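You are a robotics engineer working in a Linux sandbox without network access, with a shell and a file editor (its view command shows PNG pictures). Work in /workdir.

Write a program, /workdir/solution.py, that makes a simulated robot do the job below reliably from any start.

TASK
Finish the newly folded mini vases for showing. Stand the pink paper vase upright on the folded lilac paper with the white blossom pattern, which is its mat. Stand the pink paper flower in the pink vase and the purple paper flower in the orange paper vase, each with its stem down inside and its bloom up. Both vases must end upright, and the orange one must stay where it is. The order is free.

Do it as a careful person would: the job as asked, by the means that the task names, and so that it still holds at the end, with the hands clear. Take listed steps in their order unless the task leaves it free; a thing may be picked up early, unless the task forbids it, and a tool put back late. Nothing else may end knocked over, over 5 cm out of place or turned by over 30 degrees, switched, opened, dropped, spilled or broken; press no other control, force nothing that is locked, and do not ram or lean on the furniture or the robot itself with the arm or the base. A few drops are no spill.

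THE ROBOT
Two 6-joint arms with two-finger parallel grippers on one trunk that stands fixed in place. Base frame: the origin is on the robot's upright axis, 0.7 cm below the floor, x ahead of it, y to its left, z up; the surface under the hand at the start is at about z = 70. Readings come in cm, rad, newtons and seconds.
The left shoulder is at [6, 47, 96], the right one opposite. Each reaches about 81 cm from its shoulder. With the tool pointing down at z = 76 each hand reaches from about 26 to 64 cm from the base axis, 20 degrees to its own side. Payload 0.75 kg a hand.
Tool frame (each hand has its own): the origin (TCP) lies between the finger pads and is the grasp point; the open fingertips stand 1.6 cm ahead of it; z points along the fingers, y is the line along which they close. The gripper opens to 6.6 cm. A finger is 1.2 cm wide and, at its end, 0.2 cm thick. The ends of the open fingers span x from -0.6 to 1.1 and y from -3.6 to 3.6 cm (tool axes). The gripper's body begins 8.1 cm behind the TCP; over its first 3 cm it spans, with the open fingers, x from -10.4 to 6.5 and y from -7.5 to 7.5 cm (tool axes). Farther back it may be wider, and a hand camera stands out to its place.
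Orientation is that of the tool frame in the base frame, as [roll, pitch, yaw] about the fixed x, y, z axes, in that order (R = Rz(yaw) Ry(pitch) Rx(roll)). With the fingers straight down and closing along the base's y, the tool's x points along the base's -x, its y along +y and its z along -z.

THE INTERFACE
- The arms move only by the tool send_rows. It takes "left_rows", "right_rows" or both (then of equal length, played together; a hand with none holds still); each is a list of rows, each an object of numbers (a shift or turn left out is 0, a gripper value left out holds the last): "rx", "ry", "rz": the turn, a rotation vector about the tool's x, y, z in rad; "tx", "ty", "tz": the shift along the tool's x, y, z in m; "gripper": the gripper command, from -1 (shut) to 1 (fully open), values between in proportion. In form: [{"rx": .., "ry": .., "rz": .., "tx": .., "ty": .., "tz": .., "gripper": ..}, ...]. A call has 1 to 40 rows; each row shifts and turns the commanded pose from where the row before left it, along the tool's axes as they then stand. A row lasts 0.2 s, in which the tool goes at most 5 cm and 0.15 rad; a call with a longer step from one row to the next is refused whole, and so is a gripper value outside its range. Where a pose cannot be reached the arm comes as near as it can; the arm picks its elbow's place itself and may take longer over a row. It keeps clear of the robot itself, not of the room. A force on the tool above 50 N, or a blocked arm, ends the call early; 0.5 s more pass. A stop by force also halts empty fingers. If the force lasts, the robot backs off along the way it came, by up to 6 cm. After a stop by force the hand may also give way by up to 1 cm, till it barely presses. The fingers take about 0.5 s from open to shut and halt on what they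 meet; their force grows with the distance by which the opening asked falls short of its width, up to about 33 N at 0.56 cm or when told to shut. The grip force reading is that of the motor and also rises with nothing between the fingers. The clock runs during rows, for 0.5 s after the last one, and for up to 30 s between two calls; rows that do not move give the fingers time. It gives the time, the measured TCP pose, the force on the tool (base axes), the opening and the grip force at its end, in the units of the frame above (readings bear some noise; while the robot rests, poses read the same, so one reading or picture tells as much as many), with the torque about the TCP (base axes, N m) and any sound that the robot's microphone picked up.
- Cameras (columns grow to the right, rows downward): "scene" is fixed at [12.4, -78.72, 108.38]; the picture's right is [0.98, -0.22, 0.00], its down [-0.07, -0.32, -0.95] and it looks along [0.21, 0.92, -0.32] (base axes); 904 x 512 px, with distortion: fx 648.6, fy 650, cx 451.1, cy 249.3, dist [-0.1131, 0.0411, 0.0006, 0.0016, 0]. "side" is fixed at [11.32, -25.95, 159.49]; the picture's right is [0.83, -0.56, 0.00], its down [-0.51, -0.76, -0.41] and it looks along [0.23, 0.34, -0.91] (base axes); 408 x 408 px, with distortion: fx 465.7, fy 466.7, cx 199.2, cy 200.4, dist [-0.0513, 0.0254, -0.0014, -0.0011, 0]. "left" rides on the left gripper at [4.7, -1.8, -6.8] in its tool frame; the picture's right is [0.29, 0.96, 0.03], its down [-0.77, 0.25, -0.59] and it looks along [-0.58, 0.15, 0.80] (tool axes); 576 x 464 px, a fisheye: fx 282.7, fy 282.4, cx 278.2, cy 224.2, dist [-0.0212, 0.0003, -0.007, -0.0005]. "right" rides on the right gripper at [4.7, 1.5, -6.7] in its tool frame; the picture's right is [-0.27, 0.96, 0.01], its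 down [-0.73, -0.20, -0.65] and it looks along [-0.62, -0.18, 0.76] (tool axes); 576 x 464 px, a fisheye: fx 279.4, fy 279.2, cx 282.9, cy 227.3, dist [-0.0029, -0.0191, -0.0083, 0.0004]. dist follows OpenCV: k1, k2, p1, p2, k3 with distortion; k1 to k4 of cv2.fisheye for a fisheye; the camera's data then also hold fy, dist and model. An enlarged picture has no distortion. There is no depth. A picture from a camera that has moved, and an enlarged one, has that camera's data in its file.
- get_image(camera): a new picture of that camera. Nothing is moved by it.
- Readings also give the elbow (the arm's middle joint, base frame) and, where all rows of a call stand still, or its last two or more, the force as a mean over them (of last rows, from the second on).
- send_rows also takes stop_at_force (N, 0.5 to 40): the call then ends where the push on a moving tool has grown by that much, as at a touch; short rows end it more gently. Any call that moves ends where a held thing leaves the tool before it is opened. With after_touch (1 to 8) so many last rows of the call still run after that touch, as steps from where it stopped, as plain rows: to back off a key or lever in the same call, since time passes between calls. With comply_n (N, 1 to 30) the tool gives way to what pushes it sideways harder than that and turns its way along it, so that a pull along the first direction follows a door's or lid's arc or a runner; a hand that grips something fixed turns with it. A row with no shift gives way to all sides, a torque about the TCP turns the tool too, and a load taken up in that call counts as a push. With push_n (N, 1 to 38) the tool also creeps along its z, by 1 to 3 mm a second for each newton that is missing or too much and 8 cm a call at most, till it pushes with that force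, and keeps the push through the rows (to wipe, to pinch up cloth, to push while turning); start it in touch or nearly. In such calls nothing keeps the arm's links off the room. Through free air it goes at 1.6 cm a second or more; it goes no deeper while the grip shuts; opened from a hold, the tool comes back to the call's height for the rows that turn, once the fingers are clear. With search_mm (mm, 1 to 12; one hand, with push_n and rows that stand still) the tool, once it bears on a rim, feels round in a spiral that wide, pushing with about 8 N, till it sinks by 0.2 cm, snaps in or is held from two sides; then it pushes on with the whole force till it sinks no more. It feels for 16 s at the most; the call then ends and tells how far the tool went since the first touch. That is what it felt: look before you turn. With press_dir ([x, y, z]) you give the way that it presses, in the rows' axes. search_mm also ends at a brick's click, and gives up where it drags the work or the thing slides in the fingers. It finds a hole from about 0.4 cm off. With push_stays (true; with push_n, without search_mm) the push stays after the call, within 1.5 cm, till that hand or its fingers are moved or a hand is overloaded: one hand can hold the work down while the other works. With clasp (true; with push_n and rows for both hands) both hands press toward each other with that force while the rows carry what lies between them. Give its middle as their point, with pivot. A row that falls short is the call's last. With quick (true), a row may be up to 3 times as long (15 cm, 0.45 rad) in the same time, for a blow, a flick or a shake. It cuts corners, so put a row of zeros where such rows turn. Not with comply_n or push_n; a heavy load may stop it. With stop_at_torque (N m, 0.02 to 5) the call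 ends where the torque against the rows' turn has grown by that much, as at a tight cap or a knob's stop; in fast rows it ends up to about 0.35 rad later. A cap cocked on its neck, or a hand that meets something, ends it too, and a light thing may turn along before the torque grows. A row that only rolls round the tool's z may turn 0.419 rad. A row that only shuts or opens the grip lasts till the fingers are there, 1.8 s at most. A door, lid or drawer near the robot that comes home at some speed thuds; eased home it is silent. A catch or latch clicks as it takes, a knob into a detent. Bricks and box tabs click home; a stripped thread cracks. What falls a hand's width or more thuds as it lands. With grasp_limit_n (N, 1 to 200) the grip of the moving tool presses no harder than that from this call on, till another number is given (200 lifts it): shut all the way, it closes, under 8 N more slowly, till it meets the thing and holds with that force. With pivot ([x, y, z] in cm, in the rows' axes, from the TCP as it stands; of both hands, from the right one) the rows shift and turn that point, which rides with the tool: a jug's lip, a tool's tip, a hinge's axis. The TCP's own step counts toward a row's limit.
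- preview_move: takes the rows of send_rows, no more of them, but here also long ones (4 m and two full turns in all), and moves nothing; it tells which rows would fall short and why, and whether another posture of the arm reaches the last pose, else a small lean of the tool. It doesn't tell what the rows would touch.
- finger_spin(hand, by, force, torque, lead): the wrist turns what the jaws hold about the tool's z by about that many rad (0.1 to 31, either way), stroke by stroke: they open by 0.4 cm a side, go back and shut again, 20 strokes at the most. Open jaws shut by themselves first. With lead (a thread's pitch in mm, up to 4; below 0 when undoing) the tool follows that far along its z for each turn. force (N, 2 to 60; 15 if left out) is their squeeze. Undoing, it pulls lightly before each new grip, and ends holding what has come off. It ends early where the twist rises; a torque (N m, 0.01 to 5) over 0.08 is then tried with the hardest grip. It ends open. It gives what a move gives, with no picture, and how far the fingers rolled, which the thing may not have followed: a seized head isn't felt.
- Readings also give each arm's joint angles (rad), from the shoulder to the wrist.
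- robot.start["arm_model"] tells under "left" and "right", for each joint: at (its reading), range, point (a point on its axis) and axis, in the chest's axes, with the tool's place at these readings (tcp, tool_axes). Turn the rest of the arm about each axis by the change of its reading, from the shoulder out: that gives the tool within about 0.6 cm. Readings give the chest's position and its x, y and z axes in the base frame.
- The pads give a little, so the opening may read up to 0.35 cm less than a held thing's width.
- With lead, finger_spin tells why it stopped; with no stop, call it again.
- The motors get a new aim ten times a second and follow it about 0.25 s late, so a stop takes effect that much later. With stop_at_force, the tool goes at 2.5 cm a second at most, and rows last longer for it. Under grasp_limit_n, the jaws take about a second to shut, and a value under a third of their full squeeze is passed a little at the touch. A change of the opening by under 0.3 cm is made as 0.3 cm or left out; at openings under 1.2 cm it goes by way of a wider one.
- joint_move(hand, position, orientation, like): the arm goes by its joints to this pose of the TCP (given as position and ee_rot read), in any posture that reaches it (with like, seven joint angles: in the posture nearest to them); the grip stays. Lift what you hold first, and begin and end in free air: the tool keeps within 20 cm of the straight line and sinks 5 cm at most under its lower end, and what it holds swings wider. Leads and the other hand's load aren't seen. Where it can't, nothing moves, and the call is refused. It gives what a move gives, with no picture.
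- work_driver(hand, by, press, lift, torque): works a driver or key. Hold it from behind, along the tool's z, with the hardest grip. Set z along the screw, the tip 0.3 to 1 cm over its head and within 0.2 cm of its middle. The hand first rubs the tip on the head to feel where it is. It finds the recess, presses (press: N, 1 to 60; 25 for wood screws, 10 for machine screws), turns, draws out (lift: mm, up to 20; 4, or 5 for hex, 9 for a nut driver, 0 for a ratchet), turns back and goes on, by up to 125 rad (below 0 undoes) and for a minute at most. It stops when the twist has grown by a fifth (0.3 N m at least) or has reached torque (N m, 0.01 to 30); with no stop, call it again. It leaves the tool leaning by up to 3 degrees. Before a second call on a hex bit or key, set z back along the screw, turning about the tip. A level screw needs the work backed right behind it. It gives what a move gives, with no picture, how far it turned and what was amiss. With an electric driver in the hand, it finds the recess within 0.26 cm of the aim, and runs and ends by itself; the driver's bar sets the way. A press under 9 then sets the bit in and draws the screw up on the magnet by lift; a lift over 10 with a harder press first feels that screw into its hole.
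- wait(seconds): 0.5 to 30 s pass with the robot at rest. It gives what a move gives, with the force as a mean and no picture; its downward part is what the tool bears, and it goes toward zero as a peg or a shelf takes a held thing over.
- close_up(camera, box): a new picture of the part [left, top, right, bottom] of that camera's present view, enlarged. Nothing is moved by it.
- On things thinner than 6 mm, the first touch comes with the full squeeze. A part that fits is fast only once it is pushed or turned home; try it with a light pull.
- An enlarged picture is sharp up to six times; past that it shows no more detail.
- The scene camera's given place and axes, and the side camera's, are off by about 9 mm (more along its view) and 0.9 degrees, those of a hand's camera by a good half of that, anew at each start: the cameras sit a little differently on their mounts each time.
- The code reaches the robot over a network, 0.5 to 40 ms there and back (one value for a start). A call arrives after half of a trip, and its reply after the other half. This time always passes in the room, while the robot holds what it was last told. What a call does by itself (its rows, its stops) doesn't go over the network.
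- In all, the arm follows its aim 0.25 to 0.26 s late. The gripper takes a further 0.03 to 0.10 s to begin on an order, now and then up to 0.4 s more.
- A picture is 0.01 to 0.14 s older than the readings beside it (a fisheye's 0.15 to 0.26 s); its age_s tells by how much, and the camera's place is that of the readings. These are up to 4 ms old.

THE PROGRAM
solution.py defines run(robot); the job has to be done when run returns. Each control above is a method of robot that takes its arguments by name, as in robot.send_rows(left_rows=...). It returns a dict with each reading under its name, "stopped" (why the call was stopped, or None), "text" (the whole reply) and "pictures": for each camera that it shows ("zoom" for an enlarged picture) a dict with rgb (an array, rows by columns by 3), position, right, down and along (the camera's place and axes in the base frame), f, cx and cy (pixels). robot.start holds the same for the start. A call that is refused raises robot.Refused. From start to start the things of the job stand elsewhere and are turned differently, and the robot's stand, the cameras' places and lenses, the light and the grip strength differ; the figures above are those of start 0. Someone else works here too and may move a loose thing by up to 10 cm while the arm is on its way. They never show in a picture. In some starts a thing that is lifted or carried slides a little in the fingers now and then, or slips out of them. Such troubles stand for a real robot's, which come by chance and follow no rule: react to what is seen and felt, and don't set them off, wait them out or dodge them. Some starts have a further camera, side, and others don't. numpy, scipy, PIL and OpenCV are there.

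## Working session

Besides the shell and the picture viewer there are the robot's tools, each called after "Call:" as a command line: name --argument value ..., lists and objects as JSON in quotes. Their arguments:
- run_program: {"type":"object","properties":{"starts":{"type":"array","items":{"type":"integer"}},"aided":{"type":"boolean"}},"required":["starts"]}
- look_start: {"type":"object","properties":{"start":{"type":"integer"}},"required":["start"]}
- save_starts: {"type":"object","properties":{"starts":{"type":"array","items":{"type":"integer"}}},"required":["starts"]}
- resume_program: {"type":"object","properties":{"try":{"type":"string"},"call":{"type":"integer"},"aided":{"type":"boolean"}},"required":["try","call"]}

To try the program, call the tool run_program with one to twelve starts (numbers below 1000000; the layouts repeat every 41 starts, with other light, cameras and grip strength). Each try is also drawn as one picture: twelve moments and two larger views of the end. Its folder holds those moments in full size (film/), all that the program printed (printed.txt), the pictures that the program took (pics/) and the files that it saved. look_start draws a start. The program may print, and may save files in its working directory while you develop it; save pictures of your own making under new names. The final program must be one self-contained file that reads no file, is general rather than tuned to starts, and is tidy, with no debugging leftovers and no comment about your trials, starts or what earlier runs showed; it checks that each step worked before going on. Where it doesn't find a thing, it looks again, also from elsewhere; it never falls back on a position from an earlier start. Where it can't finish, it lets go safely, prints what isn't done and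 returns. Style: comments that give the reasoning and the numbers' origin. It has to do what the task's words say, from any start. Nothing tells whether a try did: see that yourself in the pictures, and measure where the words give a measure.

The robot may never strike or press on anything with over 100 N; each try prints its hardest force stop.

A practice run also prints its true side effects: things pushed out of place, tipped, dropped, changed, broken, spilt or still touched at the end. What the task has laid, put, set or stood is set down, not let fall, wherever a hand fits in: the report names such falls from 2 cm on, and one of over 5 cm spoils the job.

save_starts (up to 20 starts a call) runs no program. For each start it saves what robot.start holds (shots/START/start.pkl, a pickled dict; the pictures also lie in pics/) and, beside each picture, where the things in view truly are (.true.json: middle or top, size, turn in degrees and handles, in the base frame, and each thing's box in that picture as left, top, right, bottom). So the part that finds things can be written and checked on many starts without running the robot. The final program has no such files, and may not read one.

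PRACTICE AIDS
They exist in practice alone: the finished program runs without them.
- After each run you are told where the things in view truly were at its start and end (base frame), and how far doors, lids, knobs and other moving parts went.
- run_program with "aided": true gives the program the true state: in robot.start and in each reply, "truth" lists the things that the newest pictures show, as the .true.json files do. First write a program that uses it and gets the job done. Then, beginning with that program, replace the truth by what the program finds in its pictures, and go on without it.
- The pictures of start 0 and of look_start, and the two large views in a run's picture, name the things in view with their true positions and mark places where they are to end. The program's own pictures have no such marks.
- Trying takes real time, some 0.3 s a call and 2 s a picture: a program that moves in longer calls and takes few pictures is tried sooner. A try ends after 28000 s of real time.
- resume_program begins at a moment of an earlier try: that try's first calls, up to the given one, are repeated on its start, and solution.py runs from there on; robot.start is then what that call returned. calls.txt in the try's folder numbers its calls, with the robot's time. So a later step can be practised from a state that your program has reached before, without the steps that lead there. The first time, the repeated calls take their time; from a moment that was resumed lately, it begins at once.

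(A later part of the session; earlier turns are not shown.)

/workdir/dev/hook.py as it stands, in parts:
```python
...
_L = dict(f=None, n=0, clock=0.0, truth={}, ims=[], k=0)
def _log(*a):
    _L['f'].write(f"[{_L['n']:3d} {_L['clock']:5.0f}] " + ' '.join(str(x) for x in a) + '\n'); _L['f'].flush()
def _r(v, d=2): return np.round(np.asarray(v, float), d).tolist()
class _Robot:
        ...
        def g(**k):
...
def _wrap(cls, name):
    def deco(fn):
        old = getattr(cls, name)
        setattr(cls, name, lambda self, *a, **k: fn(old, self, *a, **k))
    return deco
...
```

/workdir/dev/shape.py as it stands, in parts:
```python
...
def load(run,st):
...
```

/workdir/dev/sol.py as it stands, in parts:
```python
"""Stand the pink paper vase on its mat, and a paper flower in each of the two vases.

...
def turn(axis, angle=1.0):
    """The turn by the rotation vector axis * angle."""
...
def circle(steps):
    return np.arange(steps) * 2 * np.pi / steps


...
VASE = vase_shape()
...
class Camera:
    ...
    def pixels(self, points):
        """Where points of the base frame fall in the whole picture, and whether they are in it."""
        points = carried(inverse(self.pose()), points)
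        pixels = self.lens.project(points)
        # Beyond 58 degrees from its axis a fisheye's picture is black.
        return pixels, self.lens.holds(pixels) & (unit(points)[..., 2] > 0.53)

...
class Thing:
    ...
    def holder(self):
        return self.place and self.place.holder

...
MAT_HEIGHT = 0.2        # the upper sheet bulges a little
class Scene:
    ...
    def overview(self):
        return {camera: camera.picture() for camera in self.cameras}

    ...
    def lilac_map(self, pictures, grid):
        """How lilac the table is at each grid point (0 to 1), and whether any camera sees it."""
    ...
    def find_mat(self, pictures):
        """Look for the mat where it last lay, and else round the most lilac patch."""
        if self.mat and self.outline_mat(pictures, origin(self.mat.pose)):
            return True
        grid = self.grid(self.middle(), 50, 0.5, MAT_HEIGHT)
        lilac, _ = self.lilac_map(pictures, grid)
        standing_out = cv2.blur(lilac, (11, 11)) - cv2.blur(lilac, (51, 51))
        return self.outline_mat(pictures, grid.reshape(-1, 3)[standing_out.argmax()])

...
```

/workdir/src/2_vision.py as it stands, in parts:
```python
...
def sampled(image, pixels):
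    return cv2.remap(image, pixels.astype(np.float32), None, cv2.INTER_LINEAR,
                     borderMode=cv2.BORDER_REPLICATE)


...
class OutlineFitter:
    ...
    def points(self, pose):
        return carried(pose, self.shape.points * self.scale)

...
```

```bash
cd /workdir && cat dev/hook.py; cat dev/brief.sh; cat dev/lg.sh; dev/lg.sh 045_start154 0 110 200 | head -120
```

```text
# ======================= DEV HOOK (not part of the solution) =======================
import time as _time, pickle as _pickle, os as _os, traceback as _tb
_L = dict(f=None, n=0, clock=0.0, truth={}, ims=[], k=0)
def _log(*a):
    _L['f'].write(f"[{_L['n']:3d} {_L['clock']:5.0f}] " + ' '.join(str(x) for x in a) + '\n'); _L['f'].flush()
def _r(v, d=2): return np.round(np.asarray(v, float), d).tolist()
class _Robot:
    def __init__(s, r):
        s._r = r; s.Refused = r.Refused; s.start = r.start; s._t(r.start)
    def _t(s, rep):
        for t in rep.get('truth') or []:
            if 'centre' in t: _L['truth'][t['name']] = t
    def __getattr__(s, n):
        f = getattr(s._r, n)
        def g(**k):
            _L['n'] += 1
            try: rep = f(**k)
            except s.Refused as e:
                _log('REFUSED', n, e); raise
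            _L['clock'] = rep.get('clock', _L['clock']); s._t(rep)
            if 'left_position' in rep: _L['last'] = rep
            if rep.get('stopped'): _log('STOPPED', rep['stopped'], '|', rep['text'][:600])
            elif n in ('send_rows', 'joint_move'):
                extra = [l for l in rep['text'].split('\n') if any(w in l.lower() for w in ('sound', 'heard', 'short', 'thud', 'click'))]
                if extra: _log('TEXT', extra)
            return rep
        return g
def _wrap(cls, name):
    def deco(fn):
        old = getattr(cls, name)
        setattr(cls, name, lambda self, *a, **k: fn(old, self, *a, **k))
    return deco
def _overlay(fitter, fit, label):
    im = np.ascontiguousarray(fitter.picture.data['rgb']).copy()
    if fit:
        own, _, _ = fitter.outline(fit.pose)
        for p in fitter.picture.project(carried(fit.pose, own)):
            if np.abs(p).max() < 5000: cv2.circle(im, (int(p[0]), int(p[1])), 1, (0, 255, 255), -1)
    h, w = im.shape[:2]; m = min(h, w); im = cv2.resize(im[(h-m)//2:(h+m)//2, (w-m)//2:(w+m)//2], (300, 300), interpolation=cv2.INTER_AREA)
    cv2.putText(im, f"{_L['n']} {label}" + (f" {fit.seen:.2f} {fit.match:.2f}" if fit else ''), (3, 14), 0, .45, (255, 255, 0), 1)
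    _os.makedirs('ov', exist_ok=True); _L['k'] += 1
    cv2.imwrite(f"ov/{_L['n']:03d}_{_L['k']:03d}.jpg", im[..., ::-1])
@_wrap(OutlineFitter, 'best')
def _(old, self, g, slack):
    fit = old(self, g, slack); _overlay(self, fit, '')
    _L.setdefault('fits', []).append(f"#{_L['n']}:" + (f"{fit.seen:.2f}/{fit.match:.2f}" if fit else '-'))
    return fit
def _fits():
    s = ' '.join(_L.get('fits', [])); _L['fits'] = []; return s
@_wrap(Scene, 'note')
def _(old, self, thing, fits, *a, **k):
    ok = old(self, thing, fits, *a, **k)
    msg = f"  note {thing.name[4:]} {'held ' if thing.holder else ''}{'planted ' if thing.planted else ''}{ok} [{_fits()}]"
    if ok:
        c = self.points(thing, [thing.shape.middle])[0]; P = thing.pose()
        msg += ' err ' + ' '.join(f"{s.camera.name}:{s.error:.1f}" for s in self.estimate.sightings if s.place is thing.place) + f" of {len(fits)} at {_r(c,1)} tilt {np.degrees(np.arccos(P[2,2].clip(-1,1))):.0f}"
        t = _L['truth'].get(thing.name[4:].replace(' ', ' paper '))
        if t: msg += f" TRUE off {_r(c - t['centre'],1)} tilt {t.get('tilt')}"
        if thing.holder:
            g = inverse(P) @ thing.holder.tool(); msg += f" tip {_r(carried(g, FINGERTIP)[0])} z {_r(g[:3,2])} F {thing.holder.squeeze}"
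    _log(msg); return ok
@_wrap(Scene, 'sight_fingers')
def _(old, self, arm):
    n = len(self.estimate.sightings); r = old(self, arm)
    _log('  fingers', _fits(), [round(s.error, 1) for s in self.estimate.sightings[n:]]); return r
@_wrap(Scene, 'find_mat')
def _(old, self, pics):
    ok = old(self, pics); t = _L['truth'].get('lilac blossom paper')
    _log('  mat', ok, self.mat and (_r(origin(self.mat.pose), 1), round(self.mat.length, 1), t and ('TRUE off', _r(origin(self.mat.pose) - t['centre'], 1)))); return ok
@_wrap(Scene, 'survey')
def _(old, self, *a, **k):
    _log('SURVEY'); r = old(self, *a, **k); _log(f'  table {self.estimate.table:.2f} scale {self.estimate.scale:.3f} clutter {len(self.clutter)}'); return r
@_wrap(Arm, 'settle')
def _(old, self, goal, *a, **k):
    n = _L['n']; r = old(self, goal, *a, **k)
    _log('  settle', _L['n'] - n, 'calls; off', _r(carried(self.tool(), FINGERTIP)[0] - carried(goal, FINGERTIP)[0]), 'F', _L['last'][self.name + '_ft_force']); return r
@_wrap(Arm, 'follow')
def _(old, self, path, *a, **k):
    q0, a0 = self.joints, self.aim
    try: return old(self, path, *a, **k)
    finally: _L.setdefault('mv', []).append((self.name, _L['n'], q0, a0, np.atleast_2d(path)[-1], self.aim, self.joints))
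@_wrap(Arm, 'set_fingers')
def _(old, self, gap):
    g0 = self.gap; r = old(self, gap); _L['ask'] = gap
    if gap < g0 or self.squeeze > .3: _L.setdefault('fg', []).append(f"{'^' * int(gap > g0)}{self.gap / self.estimate.scale:.2f}:{self.squeeze}")
    return r
@_wrap(Arm, 'pinch')
def _(old, self, *w):
    _L["fg"] = []; r = old(self, *w)
    low = carried(self.tool(), finger_shape(self.gap).points)[:, 2].min() - self.estimate.table
    _log('  pinch', ' '.join(_L['fg'][-4:]), r, f"d {self.gap - _L['ask']:.2f} low {low:.2f}"); return r
@_wrap(Job, 'travel')
def _(old, self, arm, goal, *a, **k):
    r = old(self, arm, goal, *a, **k); _log('  travel', arm.name, _r(origin(goal), 1), 'off', _r(difference(arm.tool(), goal)[:3]), 'q', _r(arm.joints)); return r
_bm = best_move
def best_move(scene, thing, *a, **k):
    t = _time.process_time(); m = _bm(scene, thing, *a, **k)
    _log('MOVE', thing.name, m.arm.name, type(m.target).__name__, f'cost {m.cost:.1f}', 'z', _r(m.grip[:3, 2]), 'x', _r(m.grip[:3, 0]), f'{_time.process_time() - t:.1f}s'); return m
@_wrap(Job, '__init__')
def _(old, self, robot):
    old(self, robot); _L['job'] = self
_print = print
def print(*a): _print(*a); _log('PRINT', *a)
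_run = run
def run(robot):
    _L['f'] = open('log.txt', 'w'); t = _time.time()
    try: _run(_Robot(robot))
    except Exception: _log('CRASH', _tb.format_exc()); _print('CRASH')
    finally:
        _log('END real', round(_time.time() - t), 'cpu', round(_time.process_time()))
        _pickle.dump(_L.get('mv'), open('mv.pkl', 'wb'))
        np.save('clutter.npy', _L['job'].scene.clutter)
def _state(thing):
    return _L['truth'].get(thing.vase.name[4:].replace(' ', ' paper ')), _L['truth'].get(thing.name[4:].replace(' ', ' paper '))
@_wrap(Job, 'release')
def _(old, self, arm, thing):
    if not thing.planted or not all(_state(thing)): return old(self, arm, thing)
    v0, f0 = _state(thing); P = thing.pose(); r = old(self, arm, thing); v, f = _state(thing)
    _log(f"PRINT REL v{v['tilt']}/{length(np.subtract(v['centre'], v0['centre'])):.1f} f{f['tilt']}/z{f['foot_top_z'][0] - v0['foot_top_z'][0]:.1f} y{np.subtract(f0['centre'], v0['centre']) @ (P[:3, 1] * (1, 1, 0)):.1f}>{np.subtract(f['centre'], v['centre']) @ (P[:3, 1] * (1, 1, 0)):.1f} q{(np.degrees(np.arctan2(P[1, 1], P[0, 1])) - v0['yaw'] + 45) % 90 - 45:.0f}"); return r
#!/bin/bash
# usage: brief.sh RUNNO
for d in /workdir/runs/$1_start*; do echo "== $(basename $d)"; grep -E "PRINT|MOVE|TEXT|STOP|CRASH|REFUSED|pinch|END" $d/log.txt | grep -v "ready for\|held thing left" | sed -E 's/ z \[.*//; s/\[ *([0-9]+) +[0-9]+\] */\1 /; s/; the commanded.*//; s/MOVE the //; s/pinch.* ([^ ]+ [^ ]+ (True|False))/p \1/; s/PRINT //; s/ True//; s/ d -?[0-9.]+//; s/ cost//; s/p [^ ]+ /p /; s/ (InVase|OnMat)//' | cut -c1-140 | tr '\n' '|'; echo; done
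#!/bin/bash
# usage: lg.sh RUN_startN from to
awk -v a=$2 -v b=$3 '{ if (match($0,/^\[ *[0-9]+/)) { n=substr($0,2,RLENGTH-1)+0; if (n>=a && n<=b) print } }' /workdir/runs/$1/log.txt | sed -E 's/\[#[^]]*\]//; s/np.float64//g; s/\[ *([0-9]+) +[0-9]+\] */\1 /' | cut -c1-${4:-200}
1 travel left [19.2, 26.9, 104.0] off [0.08, 0.1, 0.03] q [1.2, -0.52, 2.15, -0.26, 1.35, 1.02]
2 travel right [19.1, -26.9, 104.0] off [-0.22, -0.43, 0.5] q [0.91, -0.62, 2.21, 0.1, 1.25, -0.36]
2 SURVEY
10 note orange vase True  err scene:0.4 right:2.1 left:0.3 side:0.8 of 4 at [56.8, 61.5, 81.2] tilt 0 TRUE off [-0.5, 0.1, 1.4] tilt 0
14 note pink vase True  err scene:0.5 right:1.2 left:0.5 side:0.5 of 4 at [53.4, 49.1, 81.4] tilt 0 TRUE off [-0.1, 0.2, 1.6] tilt 0
19 note pink flower True  err scene:1.0 right:1.1 left:0.9 side:0.8 of 4 at [56.3, 20.2, 78.3] tilt 0 TRUE off [0.2, 0.0, 0.8] tilt 0
22 note purple flower True  err scene:1.0 left:3.0 side:2.2 of 3 at [39.0, 56.3, 78.2] tilt 0 TRUE off [-0.1, 0.2, 0.7] tilt 0
22 mat True ([68.5, 37.7, 77.8], (16.2), ('TRUE off', [-0.7, 0.4, 0.7]))
22 table 77.60 scale 1.034 clutter 2200
22 MOVE the pink vase left OnMat cost 0.0 z [0.45, 0.45, -0.77] x [0.54, 0.54, 0.64] 0.7s
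23 travel left [53.2, 47.4, 86.4] off [0.01, -0.23, -0.15] q [0.26, 0.58, 1.56, -0.68, 1.2, -1.12]
24 fingers #24:1.00/1.00 [(0.5)]
28 note pink vase True  err scene:1.0 right:1.7 left:0.5 side:1.0 of 4 at [53.5, 49.4, 80.3] tilt 0 TRUE off [0.0, 0.5, 0.5] tilt 0
29 settle 1 calls; off [0.1, 0.04, 0.01] F [1.2, -1.2, 4.7]
33 note pink vase True  err scene:1.0 right:1.3 left:0.5 side:0.9 of 4 at [53.5, 49.4, 80.3] tilt 0 TRUE off [0.0, 0.5, 0.5] tilt 0
36 settle 3 calls; off [-0.02, 0.1, -0.01] F [1.5, -0.3, -5.2]
40 note pink vase True  err scene:0.7 left:0.5 side:0.9 of 3 at [53.6, 49.4, 80.2] tilt 0 TRUE off [0.1, 0.5, 0.4] tilt 0
46 settle 6 calls; off [0.09, -0.02, -0.08] F [3.8, -2.0, -7.5]
62 STOPPED stopped in row 1 (left hand): the held thing left the tool; the commanded pose is now the measured one | clock: 64.1
62 pinch 4.45:0.0 4.16:0.1 4.24:0.1 4.00:1.0 True d -0.03 low 0.85
67 note pink vase held True  err scene:0.8 left:1.1 side:1.4 of 3 at [53.7, 49.4, 82.8] tilt 0 TRUE off [0.0, 0.5, 0.5] tilt 0 tip [1.26, 1.24, 1.18] z [0.46, 0.45, -0.77] F 1.0
72 note pink vase held True  err scene:4.5 right:4.5 left:0.6 side:2.1 of 4 at [68.4, 37.4, 83.6] tilt 0 TRUE off [0.2, 0.5, 0.4] tilt 0 tip [1.26, 1.26, 1.2] z [0.46, 0.45, -0.76] F 0.8
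76 mat True ([69.0, 37.7, 77.6], (16.2), ('TRUE off', [-0.2, 0.4, 0.5]))
79 settle 3 calls; off [0.05, -0.01, -0.1] F [2.8, -1.6, -6.0]
84 travel left [21.7, 28.9, 104.0] off [-0.01, 0.07, 0.2] q [1.1, -0.47, 2.13, -0.26, 1.41, 1.35]
84 SURVEY
92 note orange vase True  err scene:1.4 right:2.4 left:1.6 side:1.2 of 4 at [57.4, 61.9, 80.3] tilt 0 TRUE off [0.1, 0.5, 0.5] tilt 0
96 note pink vase True  err scene:2.3 right:1.6 left:1.4 side:1.2 of 4 at [68.2, 37.7, 80.5] tilt 3 TRUE off [0.2, 0.7, 0.6] tilt 2
100 note pink flower True  err scene:1.0 right:1.5 left:0.7 side:0.5 of 4 at [56.3, 20.6, 78.1] tilt 0 TRUE off [0.2, 0.4, 0.6] tilt 0
104 note purple flower True  err scene:0.6 right:1.0 left:1.1 side:1.9 of 4 at [39.1, 56.6, 78.0] tilt 0 TRUE off [-0.0, 0.5, 0.5] tilt 0
104 mat True ([69.0, 37.9, 77.7], (16.2), ('TRUE off', [-0.4, 0.5, 0.6]))
104 table 77.45 scale 1.036 clutter 1694
104 MOVE the pink flower left InVase cost 2.2 z [0.0, 0.0, -1.0] x [-0.99, -0.14, -0.0] 0.2s
105 travel left [56.6, 20.4, 86.4] off [0.14, 0.09, -0.1] q [0.47, 0.92, 0.77, 0.05, 1.45, -0.76]
106 fingers #106:1.00/1.00 [(1.0)]
```

```bash
cd /workdir && ls runs/045_start154; grep -E "mat |pink vase|REL" runs/045_start154/log.txt | sed -E 's/\[#[^]]*\]//; s/np.float64//g' | cut -c1-190 | tail -18; cat runs/045_start154/printed.txt | tail -20
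```

```text
calls.txt
clutter.npy
film
film.png
log.txt
mv.pkl
ov
pics
printed.txt
solution.py
[ 33    32]   note pink vase True  err scene:1.0 right:1.3 left:0.5 side:0.9 of 4 at [53.5, 49.4, 80.3] tilt 0 TRUE off [0.0, 0.5, 0.5] tilt 0
[ 40    38]   note pink vase True  err scene:0.7 left:0.5 side:0.9 of 3 at [53.6, 49.4, 80.2] tilt 0 TRUE off [0.1, 0.5, 0.4] tilt 0
[ 67    66]   note pink vase held True  err scene:0.8 left:1.1 side:1.4 of 3 at [53.7, 49.4, 82.8] tilt 0 TRUE off [0.0, 0.5, 0.5] tilt 0 tip [1.26, 1.24, 1.18] z [0.46, 0.45, -0.77] F 1.0
[ 72    71]   note pink vase held True  err scene:4.5 right:4.5 left:0.6 side:2.1 of 4 at [68.4, 37.4, 83.6] tilt 0 TRUE off [0.2, 0.5, 0.4] tilt 0 tip [1.26, 1.26, 1.2] z [0.46, 0.45, -0.76
[ 76    71]   mat True ([69.0, 37.7, 77.6], (16.2), ('TRUE off', [-0.2, 0.4, 0.5]))
[ 96    93]   note pink vase True  err scene:2.3 right:1.6 left:1.4 side:1.2 of 4 at [68.2, 37.7, 80.5] tilt 3 TRUE off [0.2, 0.7, 0.6] tilt 2
[104    93]   mat True ([69.0, 37.9, 77.7], (16.2), ('TRUE off', [-0.4, 0.5, 0.6]))
[157   152]   note pink vase True  err scene:1.3 right:1.7 side:1.0 of 3 at [68.1, 37.5, 80.2] tilt 3 TRUE off [0.1, 0.5, 0.3] tilt 2
[171   163]   note pink vase True  err right:1.3 left:0.7 of 2 at [68.2, 37.5, 80.3] tilt 3 TRUE off [0.2, 0.5, 0.4] tilt 2
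[181   169]   note pink vase True  err left:0.5 of 2 at [68.2, 37.5, 80.2] tilt 2 TRUE off [0.2, 0.5, 0.3] tilt 2
[187   182] PRINT REL v2/0.5 f92/z-0.4 y0.1>-0.4 q3
[202   190]   note pink vase True  err scene:1.0 right:2.5 left:1.0 side:1.6 of 4 at [67.4, 37.4, 80.2] tilt 3 TRUE off [0.1, 0.5, 0.3] tilt 2
[210   190]   mat True ([69.0, 37.9, 77.5], (16.2), ('TRUE off', [-0.3, 0.4, 0.4]))
[243   219]   note pink vase True  err scene:1.2 right:2.6 left:0.7 side:1.6 of 4 at [67.4, 37.4, 80.2] tilt 3 TRUE off [0.1, 0.5, 0.3] tilt 2
[251   219]   mat True ([69.0, 37.9, 77.5], (16.2), ('TRUE off', [-0.3, 0.4, 0.4]))
[332   313] PRINT REL v0/0.2 f72/z-0.5 y-0.3>-0.6 q16
[347   320]   note pink vase True  err scene:0.9 right:2.4 left:0.9 side:1.3 of 4 at [67.5, 37.4, 80.2] tilt 3 TRUE off [0.2, 0.5, 0.3] tilt 2
[355   320]   mat True ([69.0, 37.9, 77.5], (16.2), ('TRUE off', [-0.3, 0.4, 0.4]))
Setback: the purple flower is no longer where it was.
Both vases are ready for showing.
```

```bash
cd /workdir && cat dev/mk.sh; cat > dev/matonly.py <<'EOF'

@_wrap(Scene, 'outline_mat')
def _(old, self, pictures, spot, *a, **k):
    ok = old(self, pictures, spot, *a, **k)
    grid = self.grid(spot, 18, 0.25, MAT_HEIGHT)
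    maps = {c.name: self.lilac_map({c: p}, grid) for c, p in pictures.items()}
    rgb = {c.name: sampled(p.rgb, c.pixels(grid)[0]) * c.pixels(grid)[1][..., None] for c, p in pictures.items()}
    pink = self.things[1]
    _pickle.dump(dict(grid=grid, maps=maps, rgb=rgb, all=self.lilac_map(pictures, grid), mat=self.mat and tuple(self.mat), truth=dict(_L['truth']),
                      held=pink.holder and pink.holder.name, pink=pink.place and self.points(pink, [pink.shape.middle])[0]), open(f"mat_{_L['n']:03d}.pkl", 'wb'))
    return ok
@_wrap(Job, '__init__')
def _(old, self, robot):
    old(self, robot); self.steps = self.steps[:1]
@_wrap(Job, 'release')
def _(old, self, arm, thing):
    def rel():
        v, m = _L['truth']['pink paper vase'], _L['truth']['lilac blossom paper']
        return _r((turn(Z, -np.radians(m['yaw']))[:3, :3] @ np.subtract(v['centre'], m['centre'])), 1), v['tilt']
    self.scene.overview(); a = rel(); r = old(self, arm, thing); self.scene.overview()
    _log('PRINT VASE', a, rel(), _L['truth']['lilac blossom paper'].get('size')); return r
EOF
dev/mk.sh dev/hook.py dev/matonly.py; cat src/2_vision.py | sed -n 1,110p
```

```text
#!/bin/bash
# usage: mk.sh [hook files...]
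cd /workdir
cat src/*.py | sed -e :a -e '/^\n*$/{$d;N;ba' -e '}' > dev/sol.py
cat dev/sol.py "$@" > solution.py
python -m py_compile solution.py && wc -l dev/sol.py
1590 dev/sol.py
# ---------------------------------------------------------------------------------------------
# Pictures and outline fitting
# ---------------------------------------------------------------------------------------------

# Hue (degrees), its half range and the least saturation of each paper, with the table as white.
# The ranges end short of the red (about 4), yellow (53) and lilac (-59) things around.
COLOURS = {"pink": (-21, 20, 0.24), "purple": (-95, 22, 0.27), "orange": (28, 14, 0.45),
           "green": (86, 28, 0.24)}


class Picture:
    def __init__(self, data):
        self.data = data
        self.focal = np.array([data["f"], data.get("fy", data["f"])])
        self.centre = np.array([data["cx"], data["cy"]])
        self.size = np.array(data["rgb"].shape[1::-1])
        rgb = cv2.GaussianBlur(data["rgb"].astype(np.float32), (0, 0), 0.8)
        self.rgb = rgb / self.table_colour(rgb[::4, ::4].reshape(-1, 3))
        self.hue, self.saturation, self.value = cv2.split(cv2.cvtColor(self.rgb, cv2.COLOR_RGB2HSV))
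        self.masks = {}

    @staticmethod
    def table_colour(pixels):
        """The table is the bright, nearly grey surface: dividing by it removes the colour cast."""
        high, low = pixels.max(1), pixels.min(1)
        grey = (high - low < 0.3 * high) & (high > 0.4 * np.percentile(high, 97))
        unclipped = grey & (high < 250)
        if unclipped.sum() > 0.3 * grey.sum():
            grey = unclipped
        if not grey.any():
            return np.float32(200)
        return np.median(pixels[grey & (high >= np.median(high[grey]))], 0)

    def mask(self, name):
        """How much each pixel belongs to a class, from 0 to 1."""
        if name not in self.masks:
            if name == "robot":
                mask = ramp(self.value, 0.5, 0.35) * ramp(self.saturation, 0.4, 0.3)
            elif name == "finger":
                mask = ramp(self.value, 0.7, 0.3)
            elif name == "mouth":
                mask = ramp(self.value, 0.55, 0.2) * ramp(self.saturation, 0.15, 0.3)
            else:
                hue, spread, least = COLOURS[name]
                away = np.abs((self.hue - hue + 180) % 360 - 180)
                mask = (ramp(away, spread + 4, spread - 4) * ramp(self.value, 0.04, 0.08)
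                        * ramp(self.saturation, least - 0.08, least + 0.08))
            self.masks[name] = mask.astype(np.float32)
        return self.masks[name]

    def project(self, points):
        """Pixels of points in the camera's frame (x right, y down, z along)."""
        flat = points[..., :2] / np.maximum(points[..., 2:], 0.1)
        model, k = self.data.get("model"), self.data.get("dist")
        if model == "fisheye":
            aside = length(points[..., :2])[..., None] + 1e-9
            angle = np.minimum(np.arctan2(aside, points[..., 2:]), 1.4)
            flat = points[..., :2] / aside * angle * np.polyval([*k[::-1], 1], angle ** 2)
        elif model:
            flat = flat * np.polyval([k[1], k[0], 1], length(flat)[..., None] ** 2)
        return flat * self.focal + self.centre

    def ray(self, pixel):
        """The direction, in the camera's frame, that a pixel of a whole picture looks in."""
        flat = ((np.asarray(pixel) - self.centre) / self.focal).reshape(1, 1, 2)
        lens = cv2.fisheye if self.data.get("model") == "fisheye" else cv2
        dist = np.array(self.data.get("dist", [0.0] * 4), float)
        return unit(np.append(lens.undistortPoints(flat, np.eye(3), dist).ravel(), 1))

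    def holds(self, pixels, border=0):
        return ((pixels >= border) & (pixels <= self.size - 1 - border)).all(-1)


def sampled(image, pixels):
    return cv2.remap(image, pixels.astype(np.float32), None, cv2.INTER_LINEAR,
                     borderMode=cv2.BORDER_REPLICATE)


def paint_hull(canvas, pixels):
    hull = cv2.convexHull(np.round(np.clip(pixels, -4000, 4000) * 8).astype(np.int32))
    cv2.fillConvexPoly(canvas, hull, 1, shift=3)


# pose: the thing in the camera's frame; information: inverse covariance of a nudge of it;
# seen: share of the outline that lies on an edge; match: the same, of what the robot doesn't hide.
Fit = namedtuple("Fit", "pose information seen match")


class OutlineFitter:
    """Fits one shape to one enlarged picture."""

    def __init__(self, picture, shape, colour, scale):
        self.picture, self.shape, self.scale = picture, shape, scale
        self.parts = [(index, colour if mask == "own" else mask) for index, mask in shape.parts]

    def points(self, pose):
        return carried(pose, self.shape.points * self.scale)

    def pixels_per_cm(self, pose):
        depth = carried(pose, self.shape.middle * self.scale)[0, 2]
        return self.picture.focal[0] / max(depth, 1.0)

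    def slide(self, pose, slack):
        """Shift the pose across the view to where its area covers its colours best."""
        picture, density = self.picture, self.pixels_per_cm(pose)
        zoom = min(1.0, 6 / density)       # 6 px a cm still show the stem
        pad = int(slack * density * zoom) + 1
        size = np.maximum(np.round(picture.size * zoom), 1).astype(int)
        pixels = picture.project(self.points(pose)) * size / picture.size + pad
        hidden = cv2.resize(picture.mask("robot"), size, interpolation=cv2.INTER_AREA)
```

Call:
run_program --starts '[159,154,31,65,147,135,144,150]' --aided true

```text
start 159: the program ran to its end; ended at 93 s after 90 calls; force stops 0; side effects: pink vase is still touched; picture: runs/046_start159/film.png
truly, at the start (base frame, cm): pink paper vase middle [27.0, 0.2, 73.8], turned -28.0 degrees; lilac blossom paper middle [49.5, 4.8, 71.1], its own corners [[52.9, 12.0, 71.0], [52.9, -2.3, 71.0], [52.8, -2.3, 71.0], [52.9, 12.0, 71.0]], 51% lying open; purple paper flower middle [36.6, 2.8, 71.6], turned 129.0 degrees; orange paper vase top [36.9, 12.9, 71.2], turned -50.0 degrees; pink paper flower middle [30.3, -11.6, 71.6], turned -119.0 degrees; pink paper vase top [27.0, 0.2, 71.2], turned -28.0 degrees; bone folder middle [47.2, -22.6, 71.2], turned -147.0 degrees; wooden plaque middle [39.5, -32.6, 71.2], turned -88.0 degrees; eraser middle [51.8, -31.1, 71.5], turned -58.0 degrees; cotton swab middle [52.3, 18.3, 74.4], turned -115.0 degrees; cotton swab middle [52.6, 18.2, 74.4], turned 4.0 degrees; cotton swab middle [53.2, 17.5, 74.8], turned 2.0 degrees; cotton swab middle [53.2, 18.9, 74.4], turned -17.0 degrees; cotton swab middle [52.8, 17.6, 74.4], turned -23.0 degrees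; cotton swab middle [53.2, 18.2, 74.4], turned -80.0 degrees; beige paper flower middle [58.7, 18.1, 76.2], turned -97.0 degrees
truly, at the end (base frame, cm): pink paper vase middle [48.8, 3.6, 74.5], turned 46.0 degrees; lilac blossom paper middle [49.5, 4.8, 71.1], its own corners [[52.9, 12.0, 71.0], [52.9, -2.3, 71.0], [52.8, -2.3, 71.0], [52.9, 12.0, 71.0]], 51% lying open; purple paper flower middle [36.6, 2.8, 71.6], turned 129.0 degrees; orange paper vase top [36.9, 12.9, 71.2], turned -50.0 degrees; pink paper flower middle [30.3, -11.6, 71.6], turned -119.0 degrees; pink paper vase top [48.8, 3.5, 71.9], turned 46.0 degrees; cotton swab middle [53.6, 18.1, 74.2], turned -41.0 degrees; red paper vase middle [53.3, 18.1, 72.9], turned -57.0 degrees; orange paper vase middle [36.9, 12.9, 73.8], turned -50.0 degrees; green and blue paper vase middle [58.4, 16.4, 73.9], turned -94.0 degrees; yellow paper flower middle [59.4, 16.8, 76.0], turned -94.0 degrees; beige paper flower middle [58.7, 18.1, 76.2], turned -97.0 degrees; red paper cube figure middle [64.8, -6.6, 72.2], turned -85.0 degrees; yellow paper cube figure middle [62.6, -12.9, 72.3], turned -141.0 degrees; bone folder middle [47.2, -22.6, 71.2], turned -147.0 degrees; red pencil middle [78.2, -1.1, 71.6], turned -97.0 degrees
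truly, parts that move: ink pad lid turns from 0 (shut) to 120 (open) degrees: -0 at the start, -0 to -0 on the way, -0 at the end
CRASH

start 154: the program ran to its end; ended at 78 s after 82 calls; force stops 0; side effects: pink vase is still touched; picture: runs/046_start154/film.png
truly, at the start (base frame, cm): pink paper vase middle [53.5, 48.9, 79.8], turned -146.0 degrees; lilac blossom paper middle [69.2, 37.3, 77.1], its own corners [[71.9, 45.5, 77.0], [73.8, 30.0, 77.0], [73.8, 30.0, 77.0], [71.9, 45.5, 77.0]], 51% lying open; purple paper flower middle [39.1, 56.1, 77.5], turned 178.0 degrees; orange paper vase top [57.3, 61.4, 77.2], turned -141.0 degrees; pink paper flower middle [56.1, 20.2, 77.5], turned -79.0 degrees; pink paper vase top [53.5, 48.9, 77.2], turned -146.0 degrees; wooden plaque middle [61.8, -10.6, 77.2], turned -23.0 degrees; bone folder middle [64.0, 3.4, 77.3], turned -136.0 degrees; orange paper vase middle [57.3, 61.4, 79.8], turned -141.0 degrees
truly, at the end (base frame, cm): pink paper vase middle [68.8, 37.2, 80.6], turned 155.0 degrees; lilac blossom paper middle [69.2, 37.3, 77.1], its own corners [[71.9, 45.5, 77.0], [73.8, 30.0, 77.0], [73.8, 30.0, 77.0], [71.9, 45.5, 77.0]], 51% lying open; purple paper flower middle [39.1, 56.1, 77.5], turned 178.0 degrees; orange paper vase top [57.3, 61.4, 77.2], turned -141.0 degrees; pink paper flower middle [56.1, 20.2, 77.5], turned -79.0 degrees; pink paper vase top [68.8, 37.2, 78.0], turned 155.0 degrees; red paper cube figure middle [85.7, 28.2, 78.3], turned -24.0 degrees; yellow paper cube figure middle [86.2, 21.1, 78.5], turned -60.0 degrees; cotton swab middle [68.6, 62.4, 80.9], turned -6.0 degrees; cotton swab middle [69.0, 62.5, 81.0], turned 66.0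 degrees; cotton swab middle [68.7, 62.6, 80.9], turned -50.0 degrees; cotton swab middle [68.1, 62.9, 80.9], turned 21.0 degrees; cotton swab middle [67.8, 62.9, 80.9], turned -97.0 degrees; cotton swab middle [68.6, 63.0, 81.0], turned -65.0 degrees; cotton swab middle [69.3, 63.1, 80.7], turned -23.0 degrees; red paper vase middle [69.0, 63.0, 79.3], turned -39.0 degrees
CRASH

start 31: the program ran to its end; ended at 84 s after 88 calls; force stops 0; side effects: pink vase is still touched; picture: runs/046_start31/film.png
truly, at the start (base frame, cm): pink paper vase middle [53.5, 48.9, 79.8], turned -146.0 degrees; lilac blossom paper middle [69.1, 37.3, 77.1], its own corners [[71.9, 45.5, 77.0], [73.8, 30.1, 77.0], [73.8, 30.1, 77.0], [71.9, 45.5, 77.0]], 51% lying open; purple paper flower middle [39.1, 56.1, 77.5], turned 178.0 degrees; orange paper vase top [57.3, 61.4, 77.2], turned -141.0 degrees; pink paper flower middle [56.1, 20.2, 77.5], turned -79.0 degrees; pink paper vase top [53.5, 48.9, 77.2], turned -146.0 degrees; bone folder middle [64.0, 3.4, 77.3], turned -136.0 degrees; wooden plaque middle [61.8, -10.6, 77.2], turned -23.0 degrees; orange paper vase middle [57.3, 61.4, 79.8], turned -141.0 degrees
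truly, at the end (base frame, cm): pink paper vase middle [67.9, 37.1, 80.4], turned 149.0 degrees; lilac blossom paper middle [69.1, 37.3, 77.1], its own corners [[71.9, 45.5, 77.0], [73.8, 30.1, 77.0], [73.8, 30.1, 77.0], [71.9, 45.5, 77.0]], 51% lying open; purple paper flower middle [39.1, 56.1, 77.5], turned 178.0 degrees; orange paper vase top [57.3, 61.4, 77.2], turned -141.0 degrees; pink paper flower middle [56.1, 20.2, 77.5], turned -79.0 degrees; pink paper vase top [67.9, 37.1, 77.8], turned 149.0 degrees; red paper cube figure middle [85.7, 28.2, 78.3], turned -24.0 degrees; yellow paper cube figure middle [86.2, 21.1, 78.5], turned -60.0 degrees; cotton swab middle [68.6, 62.4, 80.9], turned -6.0 degrees; cotton swab middle [68.9, 62.5, 81.0], turned 66.0 degrees; cotton swab middle [68.7, 62.6, 80.9], turned -50.0 degrees; cotton swab middle [67.8, 62.9, 80.9], turned -97.0 degrees; cotton swab middle [68.1, 62.9, 80.9], turned 21.0 degrees; cotton swab middle [68.5, 63.0, 81.0], turned -65.0 degrees; red paper vase middle [68.9, 63.1, 79.3], turned -39.0 degrees; cotton swab middle [68.7, 63.5, 81.0], turned -9.0 degrees
CRASH

start 65: the program ran to its end; ended at 102 s after 95 calls; force stops 0; side effects: pink vase is still touched; picture: runs/046_start65/film.png
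truly, at the start (base frame, cm): pink paper vase middle [54.0, -28.8, 81.4], turned -109.0 degrees; lilac blossom paper middle [67.8, -16.5, 78.7], its own corners [[72.3, -9.1, 78.6], [70.7, -24.7, 78.6], [70.7, -24.7, 78.6], [72.3, -9.1, 78.6]], 51% lying open; purple paper flower middle [54.4, -1.6, 79.1], turned 61.0 degrees; orange paper vase top [69.4, 14.3, 78.8], turned -63.0 degrees; pink paper flower middle [48.7, -25.9, 79.1], turned 68.0 degrees; pink paper vase top [54.0, -28.8, 78.8], turned -109.0 degrees; bone folder middle [58.3, -40.5, 78.9], turned -12.0 degrees
truly, at the end (base frame, cm): pink paper vase middle [67.0, -17.3, 82.0], turned -6.0 degrees; lilac blossom paper middle [67.8, -16.5, 78.7], its own corners [[72.3, -9.1, 78.6], [70.7, -24.7, 78.6], [70.7, -24.7, 78.6], [72.3, -9.1, 78.6]], 51% lying open; purple paper flower middle [54.4, -1.6, 79.1], turned 61.0 degrees; orange paper vase top [69.4, 14.3, 78.8], turned -63.0 degrees; pink paper flower middle [50.9, -16.2, 79.1], turned 69.0 degrees; pink paper vase top [67.0, -17.4, 79.4], turned -6.0 degrees; red paper cube figure middle [82.8, -29.3, 80.0], turned -126.0 degrees; cotton swab middle [80.2, -1.8, 82.9], turned -55.0 degrees; cotton swab middle [80.7, -2.1, 82.5], turned -111.0 degrees; cotton swab middle [80.5, -2.0, 82.4], turned -163.0 degrees; cotton swab middle [80.1, -1.3, 82.5], turned -80.0 degrees; cotton swab middle [80.3, -1.4, 82.5], turned -124.0 degrees; cotton swab middle [81.0, -1.8, 82.2], turned -98.0 degrees; cotton swab middle [80.9, -1.7, 82.4], turned -92.0 degrees; cotton swab middle [81.0, -1.5, 82.2], turned -123.0 degrees; red paper vase middle [80.8, -1.5, 80.8], turned -114.0 degrees
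CRASH

start 147: the program ran to its end; ended at 106 s after 95 calls; force stops 0; side effects: pink vase is still touched; picture: runs/046_start147/film.png
truly, at the start (base frame, cm): pink paper vase middle [54.0, -28.8, 81.4], turned -109.0 degrees; lilac blossom paper middle [67.8, -16.5, 78.7], its own corners [[72.3, -9.1, 78.6], [70.7, -24.7, 78.6], [70.7, -24.7, 78.6], [72.3, -9.1, 78.6]], 51% lying open; purple paper flower middle [54.4, -1.6, 79.1], turned 61.0 degrees; orange paper vase top [69.4, 14.3, 78.8], turned -63.0 degrees; pink paper flower middle [48.7, -25.9, 79.1], turned 68.0 degrees; pink paper vase top [54.0, -28.8, 78.8], turned -109.0 degrees; bone folder middle [58.3, -40.5, 78.9], turned -12.0 degrees; wooden plaque middle [47.9, -61.3, 78.8], turned -112.0 degrees; eraser middle [66.0, -58.7, 79.1], turned -96.0 degrees; orange paper vase middle [69.4, 14.3, 81.4], turned -63.0 degrees; yellow paper cube figure middle [80.8, -36.8, 79.9], turned -88.0 degrees; black felt pen cap middle [74.7, -57.9, 79.2], turned -90.0 degrees; red paper cube figure middle [82.8, -29.3, 80.0], turned -126.0 degrees
truly, at the end (base frame, cm): pink paper vase middle [67.5, -16.2, 82.1], turned -6.0 degrees; lilac blossom paper middle [67.8, -16.5, 78.7], its own corners [[72.3, -9.1, 78.6], [70.7, -24.7, 78.6], [70.7, -24.7, 78.6], [72.3, -9.1, 78.6]], 51% lying open; purple paper flower middle [54.4, -1.6, 79.1], turned 61.0 degrees; orange paper vase top [69.4, 14.3, 78.8], turned -63.0 degrees; pink paper flower middle [48.7, -25.9, 79.1], turned 68.0 degrees; pink paper vase top [67.5, -16.3, 79.5], turned -6.0 degrees; cotton swab middle [80.2, -1.8, 82.9], turned -55.0 degrees; cotton swab middle [80.3, -1.7, 82.5], turned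 -8.0 degrees; cotton swab middle [80.1, -1.3, 82.5], turned -80.0 degrees; cotton swab middle [80.3, -1.4, 82.5], turned -124.0 degrees; cotton swab middle [81.0, -1.8, 82.2], turned -98.0 degrees; cotton swab middle [80.9, -1.7, 82.4], turned -92.0 degrees; cotton swab middle [81.0, -1.5, 82.2], turned -123.0 degrees; red paper vase middle [80.8, -1.5, 80.8], turned -114.0 degrees; cotton swab middle [80.7, -1.1, 82.6], turned -140.0 degrees; cotton swab middle [81.4, -1.7, 82.6], turned -108.0 degrees
CRASH

start 135: the program ran to its end; ended at 107 s after 90 calls; force stops 0; side effects: pink vase is still touched; picture: runs/046_start135/film.png
truly, at the start (base frame, cm): pink paper vase middle [28.2, -0.1, 74.9], turned -130.0 degrees; lilac blossom paper middle [54.4, -4.8, 72.5], its own corners [[58.4, 2.2, 72.3], [57.4, -12.4, 72.3], [57.4, -12.4, 72.4], [58.4, 2.2, 72.4]], 51% lying open; purple paper flower middle [25.8, 16.2, 72.8], turned -175.0 degrees; orange paper vase top [52.2, 22.0, 72.5], turned -162.0 degrees; pink paper flower middle [46.6, -14.8, 72.8], turned 86.0 degrees; pink paper vase top [28.2, -0.1, 72.5], turned -130.0 degrees; orange paper vase middle [52.2, 22.0, 74.9], turned -162.0 degrees; cotton swab middle [58.4, 15.3, 76.6], turned -47.0 degrees; cotton swab middle [58.2, 15.8, 76.2], turned -72.0 degrees; cotton swab middle [58.4, 16.6, 76.2], turned -164.0 degrees; cotton swab middle [58.5, 15.5, 76.3], turned 0.0 degrees; cotton swab middle [58.5, 15.7, 76.2], turned -116.0 degrees; cotton swab middle [58.5, 16.4, 76.2], turned -45.0 degrees; cotton swab middle [58.8, 16.0, 76.3], turned -132.0 degrees; cotton swab middle [58.7, 15.2, 76.1], turned -155.0 degrees; cotton swab middle [59.2, 16.1, 76.3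], turned -76.0 degrees
truly, at the end (base frame, cm): pink paper vase middle [54.2, -4.5, 75.6], turned 161.0 degrees; lilac blossom paper middle [54.4, -4.8, 72.5], its own corners [[58.4, 2.2, 72.3], [57.4, -12.4, 72.3], [57.4, -12.4, 72.4], [58.4, 2.2, 72.4]], 51% lying open; purple paper flower middle [25.8, 16.2, 72.8], turned -175.0 degrees; orange paper vase top [52.2, 22.0, 72.5], turned -162.0 degrees; pink paper flower middle [46.6, -14.8, 72.8], turned 86.0 degrees; pink paper vase top [54.2, -4.5, 73.2], turned 161.0 degrees; red paper cube figure middle [69.0, -16.8, 73.5], turned -51.0 degrees; cotton swab middle [58.9, 15.1, 76.2], turned -103.0 degrees; cotton swab middle [58.7, 15.2, 76.1], turned -155.0 degrees; cotton swab middle [58.4, 15.3, 76.6], turned -47.0 degrees; cotton swab middle [58.5, 15.5, 76.3], turned 0.0 degrees; cotton swab middle [59.2, 15.4, 75.9], turned -90.0 degrees; cotton swab middle [59.0, 15.6, 76.1], turned -84.0 degrees; cotton swab middle [58.5, 15.7, 76.2], turned -116.0 degrees; cotton swab middle [58.2, 15.8, 76.2], turned -72.0 degrees; cotton swab middle [59.2, 15.7, 75.9], turned -115.0 degrees
truly, parts that move: ink pad lid turns from 0 (shut) to 120 (open) degrees: -0 at the start, -0 to -0 on the way, -0 at the end
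CRASH

start 144: the program ran to its end; ended at 83 s after 84 calls; force stops 0; side effects: pink vase is still touched; picture: runs/046_start144/film.png
truly, at the start (base frame, cm): pink paper vase middle [38.2, 4.2, 72.8], turned -101.0 degrees; lilac blossom paper middle [49.7, 7.6, 70.2], its own corners [[52.6, 14.9, 70.0], [53.6, 0.8, 70.0], [53.6, 0.8, 70.1], [52.6, 14.9, 70.1]], 51% lying open; purple paper flower middle [24.3, 15.7, 70.6], turned -96.0 degrees; orange paper vase top [32.6, 14.6, 70.2], turned -158.0 degrees; pink paper flower middle [48.9, -6.8, 70.6], turned 40.0 degrees; pink paper vase top [38.2, 4.2, 70.2], turned -101.0 degrees; orange paper vase middle [32.6, 14.6, 72.8], turned -158.0 degrees; bone folder middle [41.2, -20.0, 70.3], turned 144.0 degrees; cotton swab middle [58.0, 22.8, 73.4], turned -149.0 degrees; cotton swab middle [58.3, 22.0, 73.4], turned -101.0 degrees; cotton swab middle [58.2, 22.6, 73.4], turned -30.0 degrees; cotton swab middle [58.7, 23.0, 73.4], turned -35.0 degrees; cotton swab middle [58.8, 22.0, 73.4], turned -69.0 degrees; cotton swab middle [59.2, 22.2, 73.5], turned -85.0 degrees; cotton swab middle [58.9, 22.2, 73.1], turned -100.0 degrees; red paper vase middle [58.7, 22.1, 72.0], turned -91.0 degrees
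truly, at the end (base frame, cm): pink paper vase middle [49.6, 7.3, 73.4], turned -132.0 degrees; lilac blossom paper middle [49.7, 7.6, 70.2], its own corners [[52.6, 14.9, 70.0], [53.6, 0.8, 70.0], [53.6, 0.8, 70.1], [52.6, 14.9, 70.1]], 51% lying open; purple paper flower middle [24.3, 15.7, 70.6], turned -96.0 degrees; orange paper vase top [32.6, 14.6, 70.2], turned -158.0 degrees; pink paper flower middle [48.9, -6.8, 70.6], turned 40.0 degrees; pink paper vase top [49.5, 7.3, 70.8], turned -132.0 degrees; cotton swab middle [58.3, 22.0, 73.4], turned -101.0 degrees; cotton swab middle [58.8, 22.0, 73.4], turned -69.0 degrees; cotton swab middle [58.9, 22.2, 73.1], turned -100.0 degrees; red paper vase middle [58.7, 22.1, 72.0], turned -91.0 degrees; cotton swab middle [58.2, 22.6, 73.4], turned -30.0 degrees; cotton swab middle [58.0, 22.8, 73.4], turned -149.0 degrees; cotton swab middle [59.2, 22.2, 73.5], turned -85.0 degrees; cotton swab middle [58.7, 23.0, 73.4], turned -35.0 degrees; red paper cube figure middle [66.0, -2.3, 71.1], turned -79.0 degrees; orange paper vase middle [32.6, 14.6, 72.8], turned -158.0 degrees
truly, parts that move: ink pad lid turns from 0 (shut) to 120 (open) degrees: -0 at the start, -0 to -0 on the way, -0 at the end
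CRASH

start 150: the program ran to its end; ended at 99 s after 88 calls; force stops 0; side effects: pink vase is still touched; picture: runs/046_start150/film.png
truly, at the start (base frame, cm): pink paper vase middle [30.5, -8.3, 72.6], turned 150.0 degrees; lilac blossom paper middle [49.8, -4.4, 70.3], its own corners [[52.8, 2.8, 70.1], [53.7, -11.3, 70.1], [53.6, -11.3, 70.2], [52.8, 2.8, 70.2]], 51% lying open; purple paper flower middle [22.5, 4.4, 70.6], turned -26.0 degrees; orange paper vase top [49.9, 5.0, 70.3], turned 90.0 degrees; pink paper flower middle [50.1, -19.3, 70.6], turned 14.0 degrees; pink paper vase top [30.5, -8.3, 70.3], turned 150.0 degrees; orange paper vase middle [49.9, 5.0, 72.6], turned 90.0 degrees; cotton swab middle [58.1, 11.4, 74.4], turned -30.0 degrees; cotton swab middle [57.9, 11.7, 74.0], turned -55.0 degrees; cotton swab middle [57.8, 12.6, 73.9], turned -147.0 degrees; cotton swab middle [58.0, 12.4, 73.9], turned -28.0 degrees; cotton swab middle [58.1, 11.7, 74.0], turned -99.0 degrees; cotton swab middle [58.5, 11.4, 73.9], turned -139.0 degrees; cotton swab middle [58.7, 11.3, 74.0], turned -86.0 degrees; cotton swab middle [58.7, 11.8, 73.9], turned -67.0 degrees; cotton swab middle [58.9, 12.1, 74.0], turned -127.0 degrees
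truly, at the end (base frame, cm): pink paper vase middle [49.6, -4.5, 73.3], turned 63.0 degrees; lilac blossom paper middle [49.8, -4.4, 70.3], its own corners [[52.8, 2.8, 70.1], [53.7, -11.3, 70.1], [53.6, -11.3, 70.2], [52.8, 2.8, 70.2]], 51% lying open; purple paper flower middle [22.5, 4.4, 70.6], turned -26.0 degrees; orange paper vase top [49.9, 5.0, 70.3], turned 90.0 degrees; pink paper flower middle [50.1, -19.3, 70.6], turned 14.0 degrees; pink paper vase top [49.6, -4.5, 70.9], turned 63.0 degrees; orange paper vase middle [49.9, 5.0, 72.6], turned 90.0 degrees; cotton swab middle [58.1, 11.4, 74.4], turned -30.0 degrees; cotton swab middle [58.5, 11.4, 73.9], turned -139.0 degrees; cotton swab middle [58.2, 11.5, 74.0], turned 17.0 degrees; cotton swab middle [58.7, 11.3, 74.0], turned -86.0 degrees; cotton swab middle [57.9, 11.7, 74.0], turned -55.0 degrees; cotton swab middle [58.1, 11.7, 74.0], turned -99.0 degrees; cotton swab middle [58.7, 11.8, 73.9], turned -67.0 degrees; cotton swab middle [58.9, 11.7, 73.7], turned -73.0 degrees; cotton swab middle [58.5, 12.0, 74.0], turned -112.0 degrees
CRASH
```

```bash
cd /workdir && grep -A14 CRASH runs/046_start159/log.txt | tail -9; for d in runs/046_start*; do echo $d $(tail -3 $d/log.txt | head -1) $(ls $d/*.pkl | xargs -n1 basename); grep " mat " $d/log.txt | sed 's/np.float64//g'; done
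cat > dev/matview.py <<'EOF'
import sys, glob, pickle, numpy as np, cv2
rows=[]
for d in sys.argv[1:]:
    for f in sorted(glob.glob(f'runs/{d}/mat_*.pkl')):
        D=pickle.load(open(f,'rb')); g=D['grid']; tiles=[]
        def px(p): return tuple(np.round((np.asarray(p)[:2]-g[0,0,:2])*4).astype(int).tolist())
        for c in ('scene','side','left','right'):
            if c in D['rgb']:
                tiles.append((D['rgb'][c]*200).clip(0,255).astype(np.uint8)); l,s=D['maps'][c]
                tiles.append(np.dstack([l*255,l*255,np.where(s,l*255,120)]).astype(np.uint8))
            else: tiles+= [np.zeros((*g.shape[:2],3),np.uint8)]*2
        l,s=D['all']; im=np.ascontiguousarray(np.dstack([l*255,l*255,np.where(s,l*255,120)]).astype(np.uint8))
        P,L=D['mat']; cs=[P[:3,3]+P[:3,0]*a*L/2+P[:3,1]*b*L/4 for a,b in((1,1),(1,-1),(-1,-1),(-1,1))]
        cv2.polylines(im,[np.array([px(c) for c in cs])],True,(255,0,0),1)
        t=D['truth'].get('lilac blossom paper')
        if t: cv2.circle(im,px(t['centre']),2,(0,255,0),-1)
        tiles.append(im); rows.append(np.hstack(tiles))
cv2.imwrite('pics/a.png',np.vstack(rows)[...,::-1])
EOF
python dev/matview.py 046_start159 046_start31 046_start65
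```

```text
    ~~~~~~~~^^
  File "solution.py", line 1399, in work
    self.advance(thing)
    ~~~~~~~~~~~~^^^^^^^
  File "solution.py", line 1445, in advance
    self.release(move.arm, thing)
    ~~~~~~~~~~~~^^^^^^^^^^^^^^^^^
  File "solution.py", line 1623, in <lambda>
    setattr(cls, name, lambda self, *a, **k: fn(old, self, *a, **k))
runs/046_start135 KeyError: 'yaw' mat_021.pkl mat_079.pkl mv.pkl
[ 21    10]   mat True ([53.8, -5.0, 73.2], (14.8), ('TRUE off', [-0.6, -0.2, 0.7]))
[ 79    91]   mat True ([54.8, -5.0, 72.6], (14.8), ('TRUE off', [0.4, -0.2, 0.1]))
runs/046_start144 KeyError: 'yaw' mat_024.pkl mat_077.pkl mv.pkl
[ 24    11]   mat True ([48.9, 8.0, 70.9], (14.8), ('TRUE off', [-0.8, 0.4, 0.7]))
[ 77    74]   mat True ([49.6, 7.5, 70.2], (14.8), ('TRUE off', [-0.1, -0.1, 0.0]))
runs/046_start147 KeyError: 'yaw' mat_025.pkl mat_084.pkl mv.pkl
[ 25    10]   mat True ([68.0, -16.6, 78.7], (16.2), ('TRUE off', [0.2, -0.1, 0.0]))
[ 84    91]   mat True ([68.2, -16.4, 78.5], (16.2), ('TRUE off', [0.4, 0.1, -0.2]))
runs/046_start150 KeyError: 'yaw' mat_025.pkl mat_082.pkl mv.pkl
[ 25    10]   mat True ([49.4, -4.3, 70.9], (14.8), ('TRUE off', [-0.4, 0.1, 0.6]))
[ 82    92]   mat True ([49.6, -4.5, 70.7], (14.8), ('TRUE off', [-0.2, -0.1, 0.4]))
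runs/046_start154 KeyError: 'yaw' mat_022.pkl mat_071.pkl mv.pkl
[ 22     8]   mat True ([68.2, 37.8, 77.8], (16.2), ('TRUE off', [-1.0, 0.5, 0.7]))
[ 71    63]   mat True ([68.9, 37.8, 77.6], (16.2), ('TRUE off', [-0.3, 0.5, 0.5]))
runs/046_start159 KeyError: 'yaw' mat_025.pkl mat_079.pkl mv.pkl
[ 25    10]   mat True ([49.0, 4.5, 71.1], (15.5), ('TRUE off', [-0.5, -0.3, -0.0]))
[ 79    78]   mat True ([49.7, 7.5, 71.3], (20.4), ('TRUE off', [0.2, 2.7, 0.2]))
runs/046_start31 KeyError: 'yaw' mat_026.pkl mat_077.pkl mv.pkl
[ 26     8]   mat True ([67.8, 37.9, 77.1], (16.2), ('TRUE off', [-1.3, 0.6, 0.0]))
[ 77    69]   mat True ([67.8, 37.4, 77.3], (17.6), ('TRUE off', [-1.3, 0.1, 0.2]))
runs/046_start65 KeyError: 'yaw' mat_026.pkl mat_087.pkl mv.pkl
[ 26     7]   mat True ([67.4, -17.0, 78.7], (16.9), ('TRUE off', [-0.4, -0.5, 0.0]))
[ 87    91]   mat True ([67.1, -17.7, 78.5], (18.3), ('TRUE off', [-0.7, -1.2, -0.2]))
```

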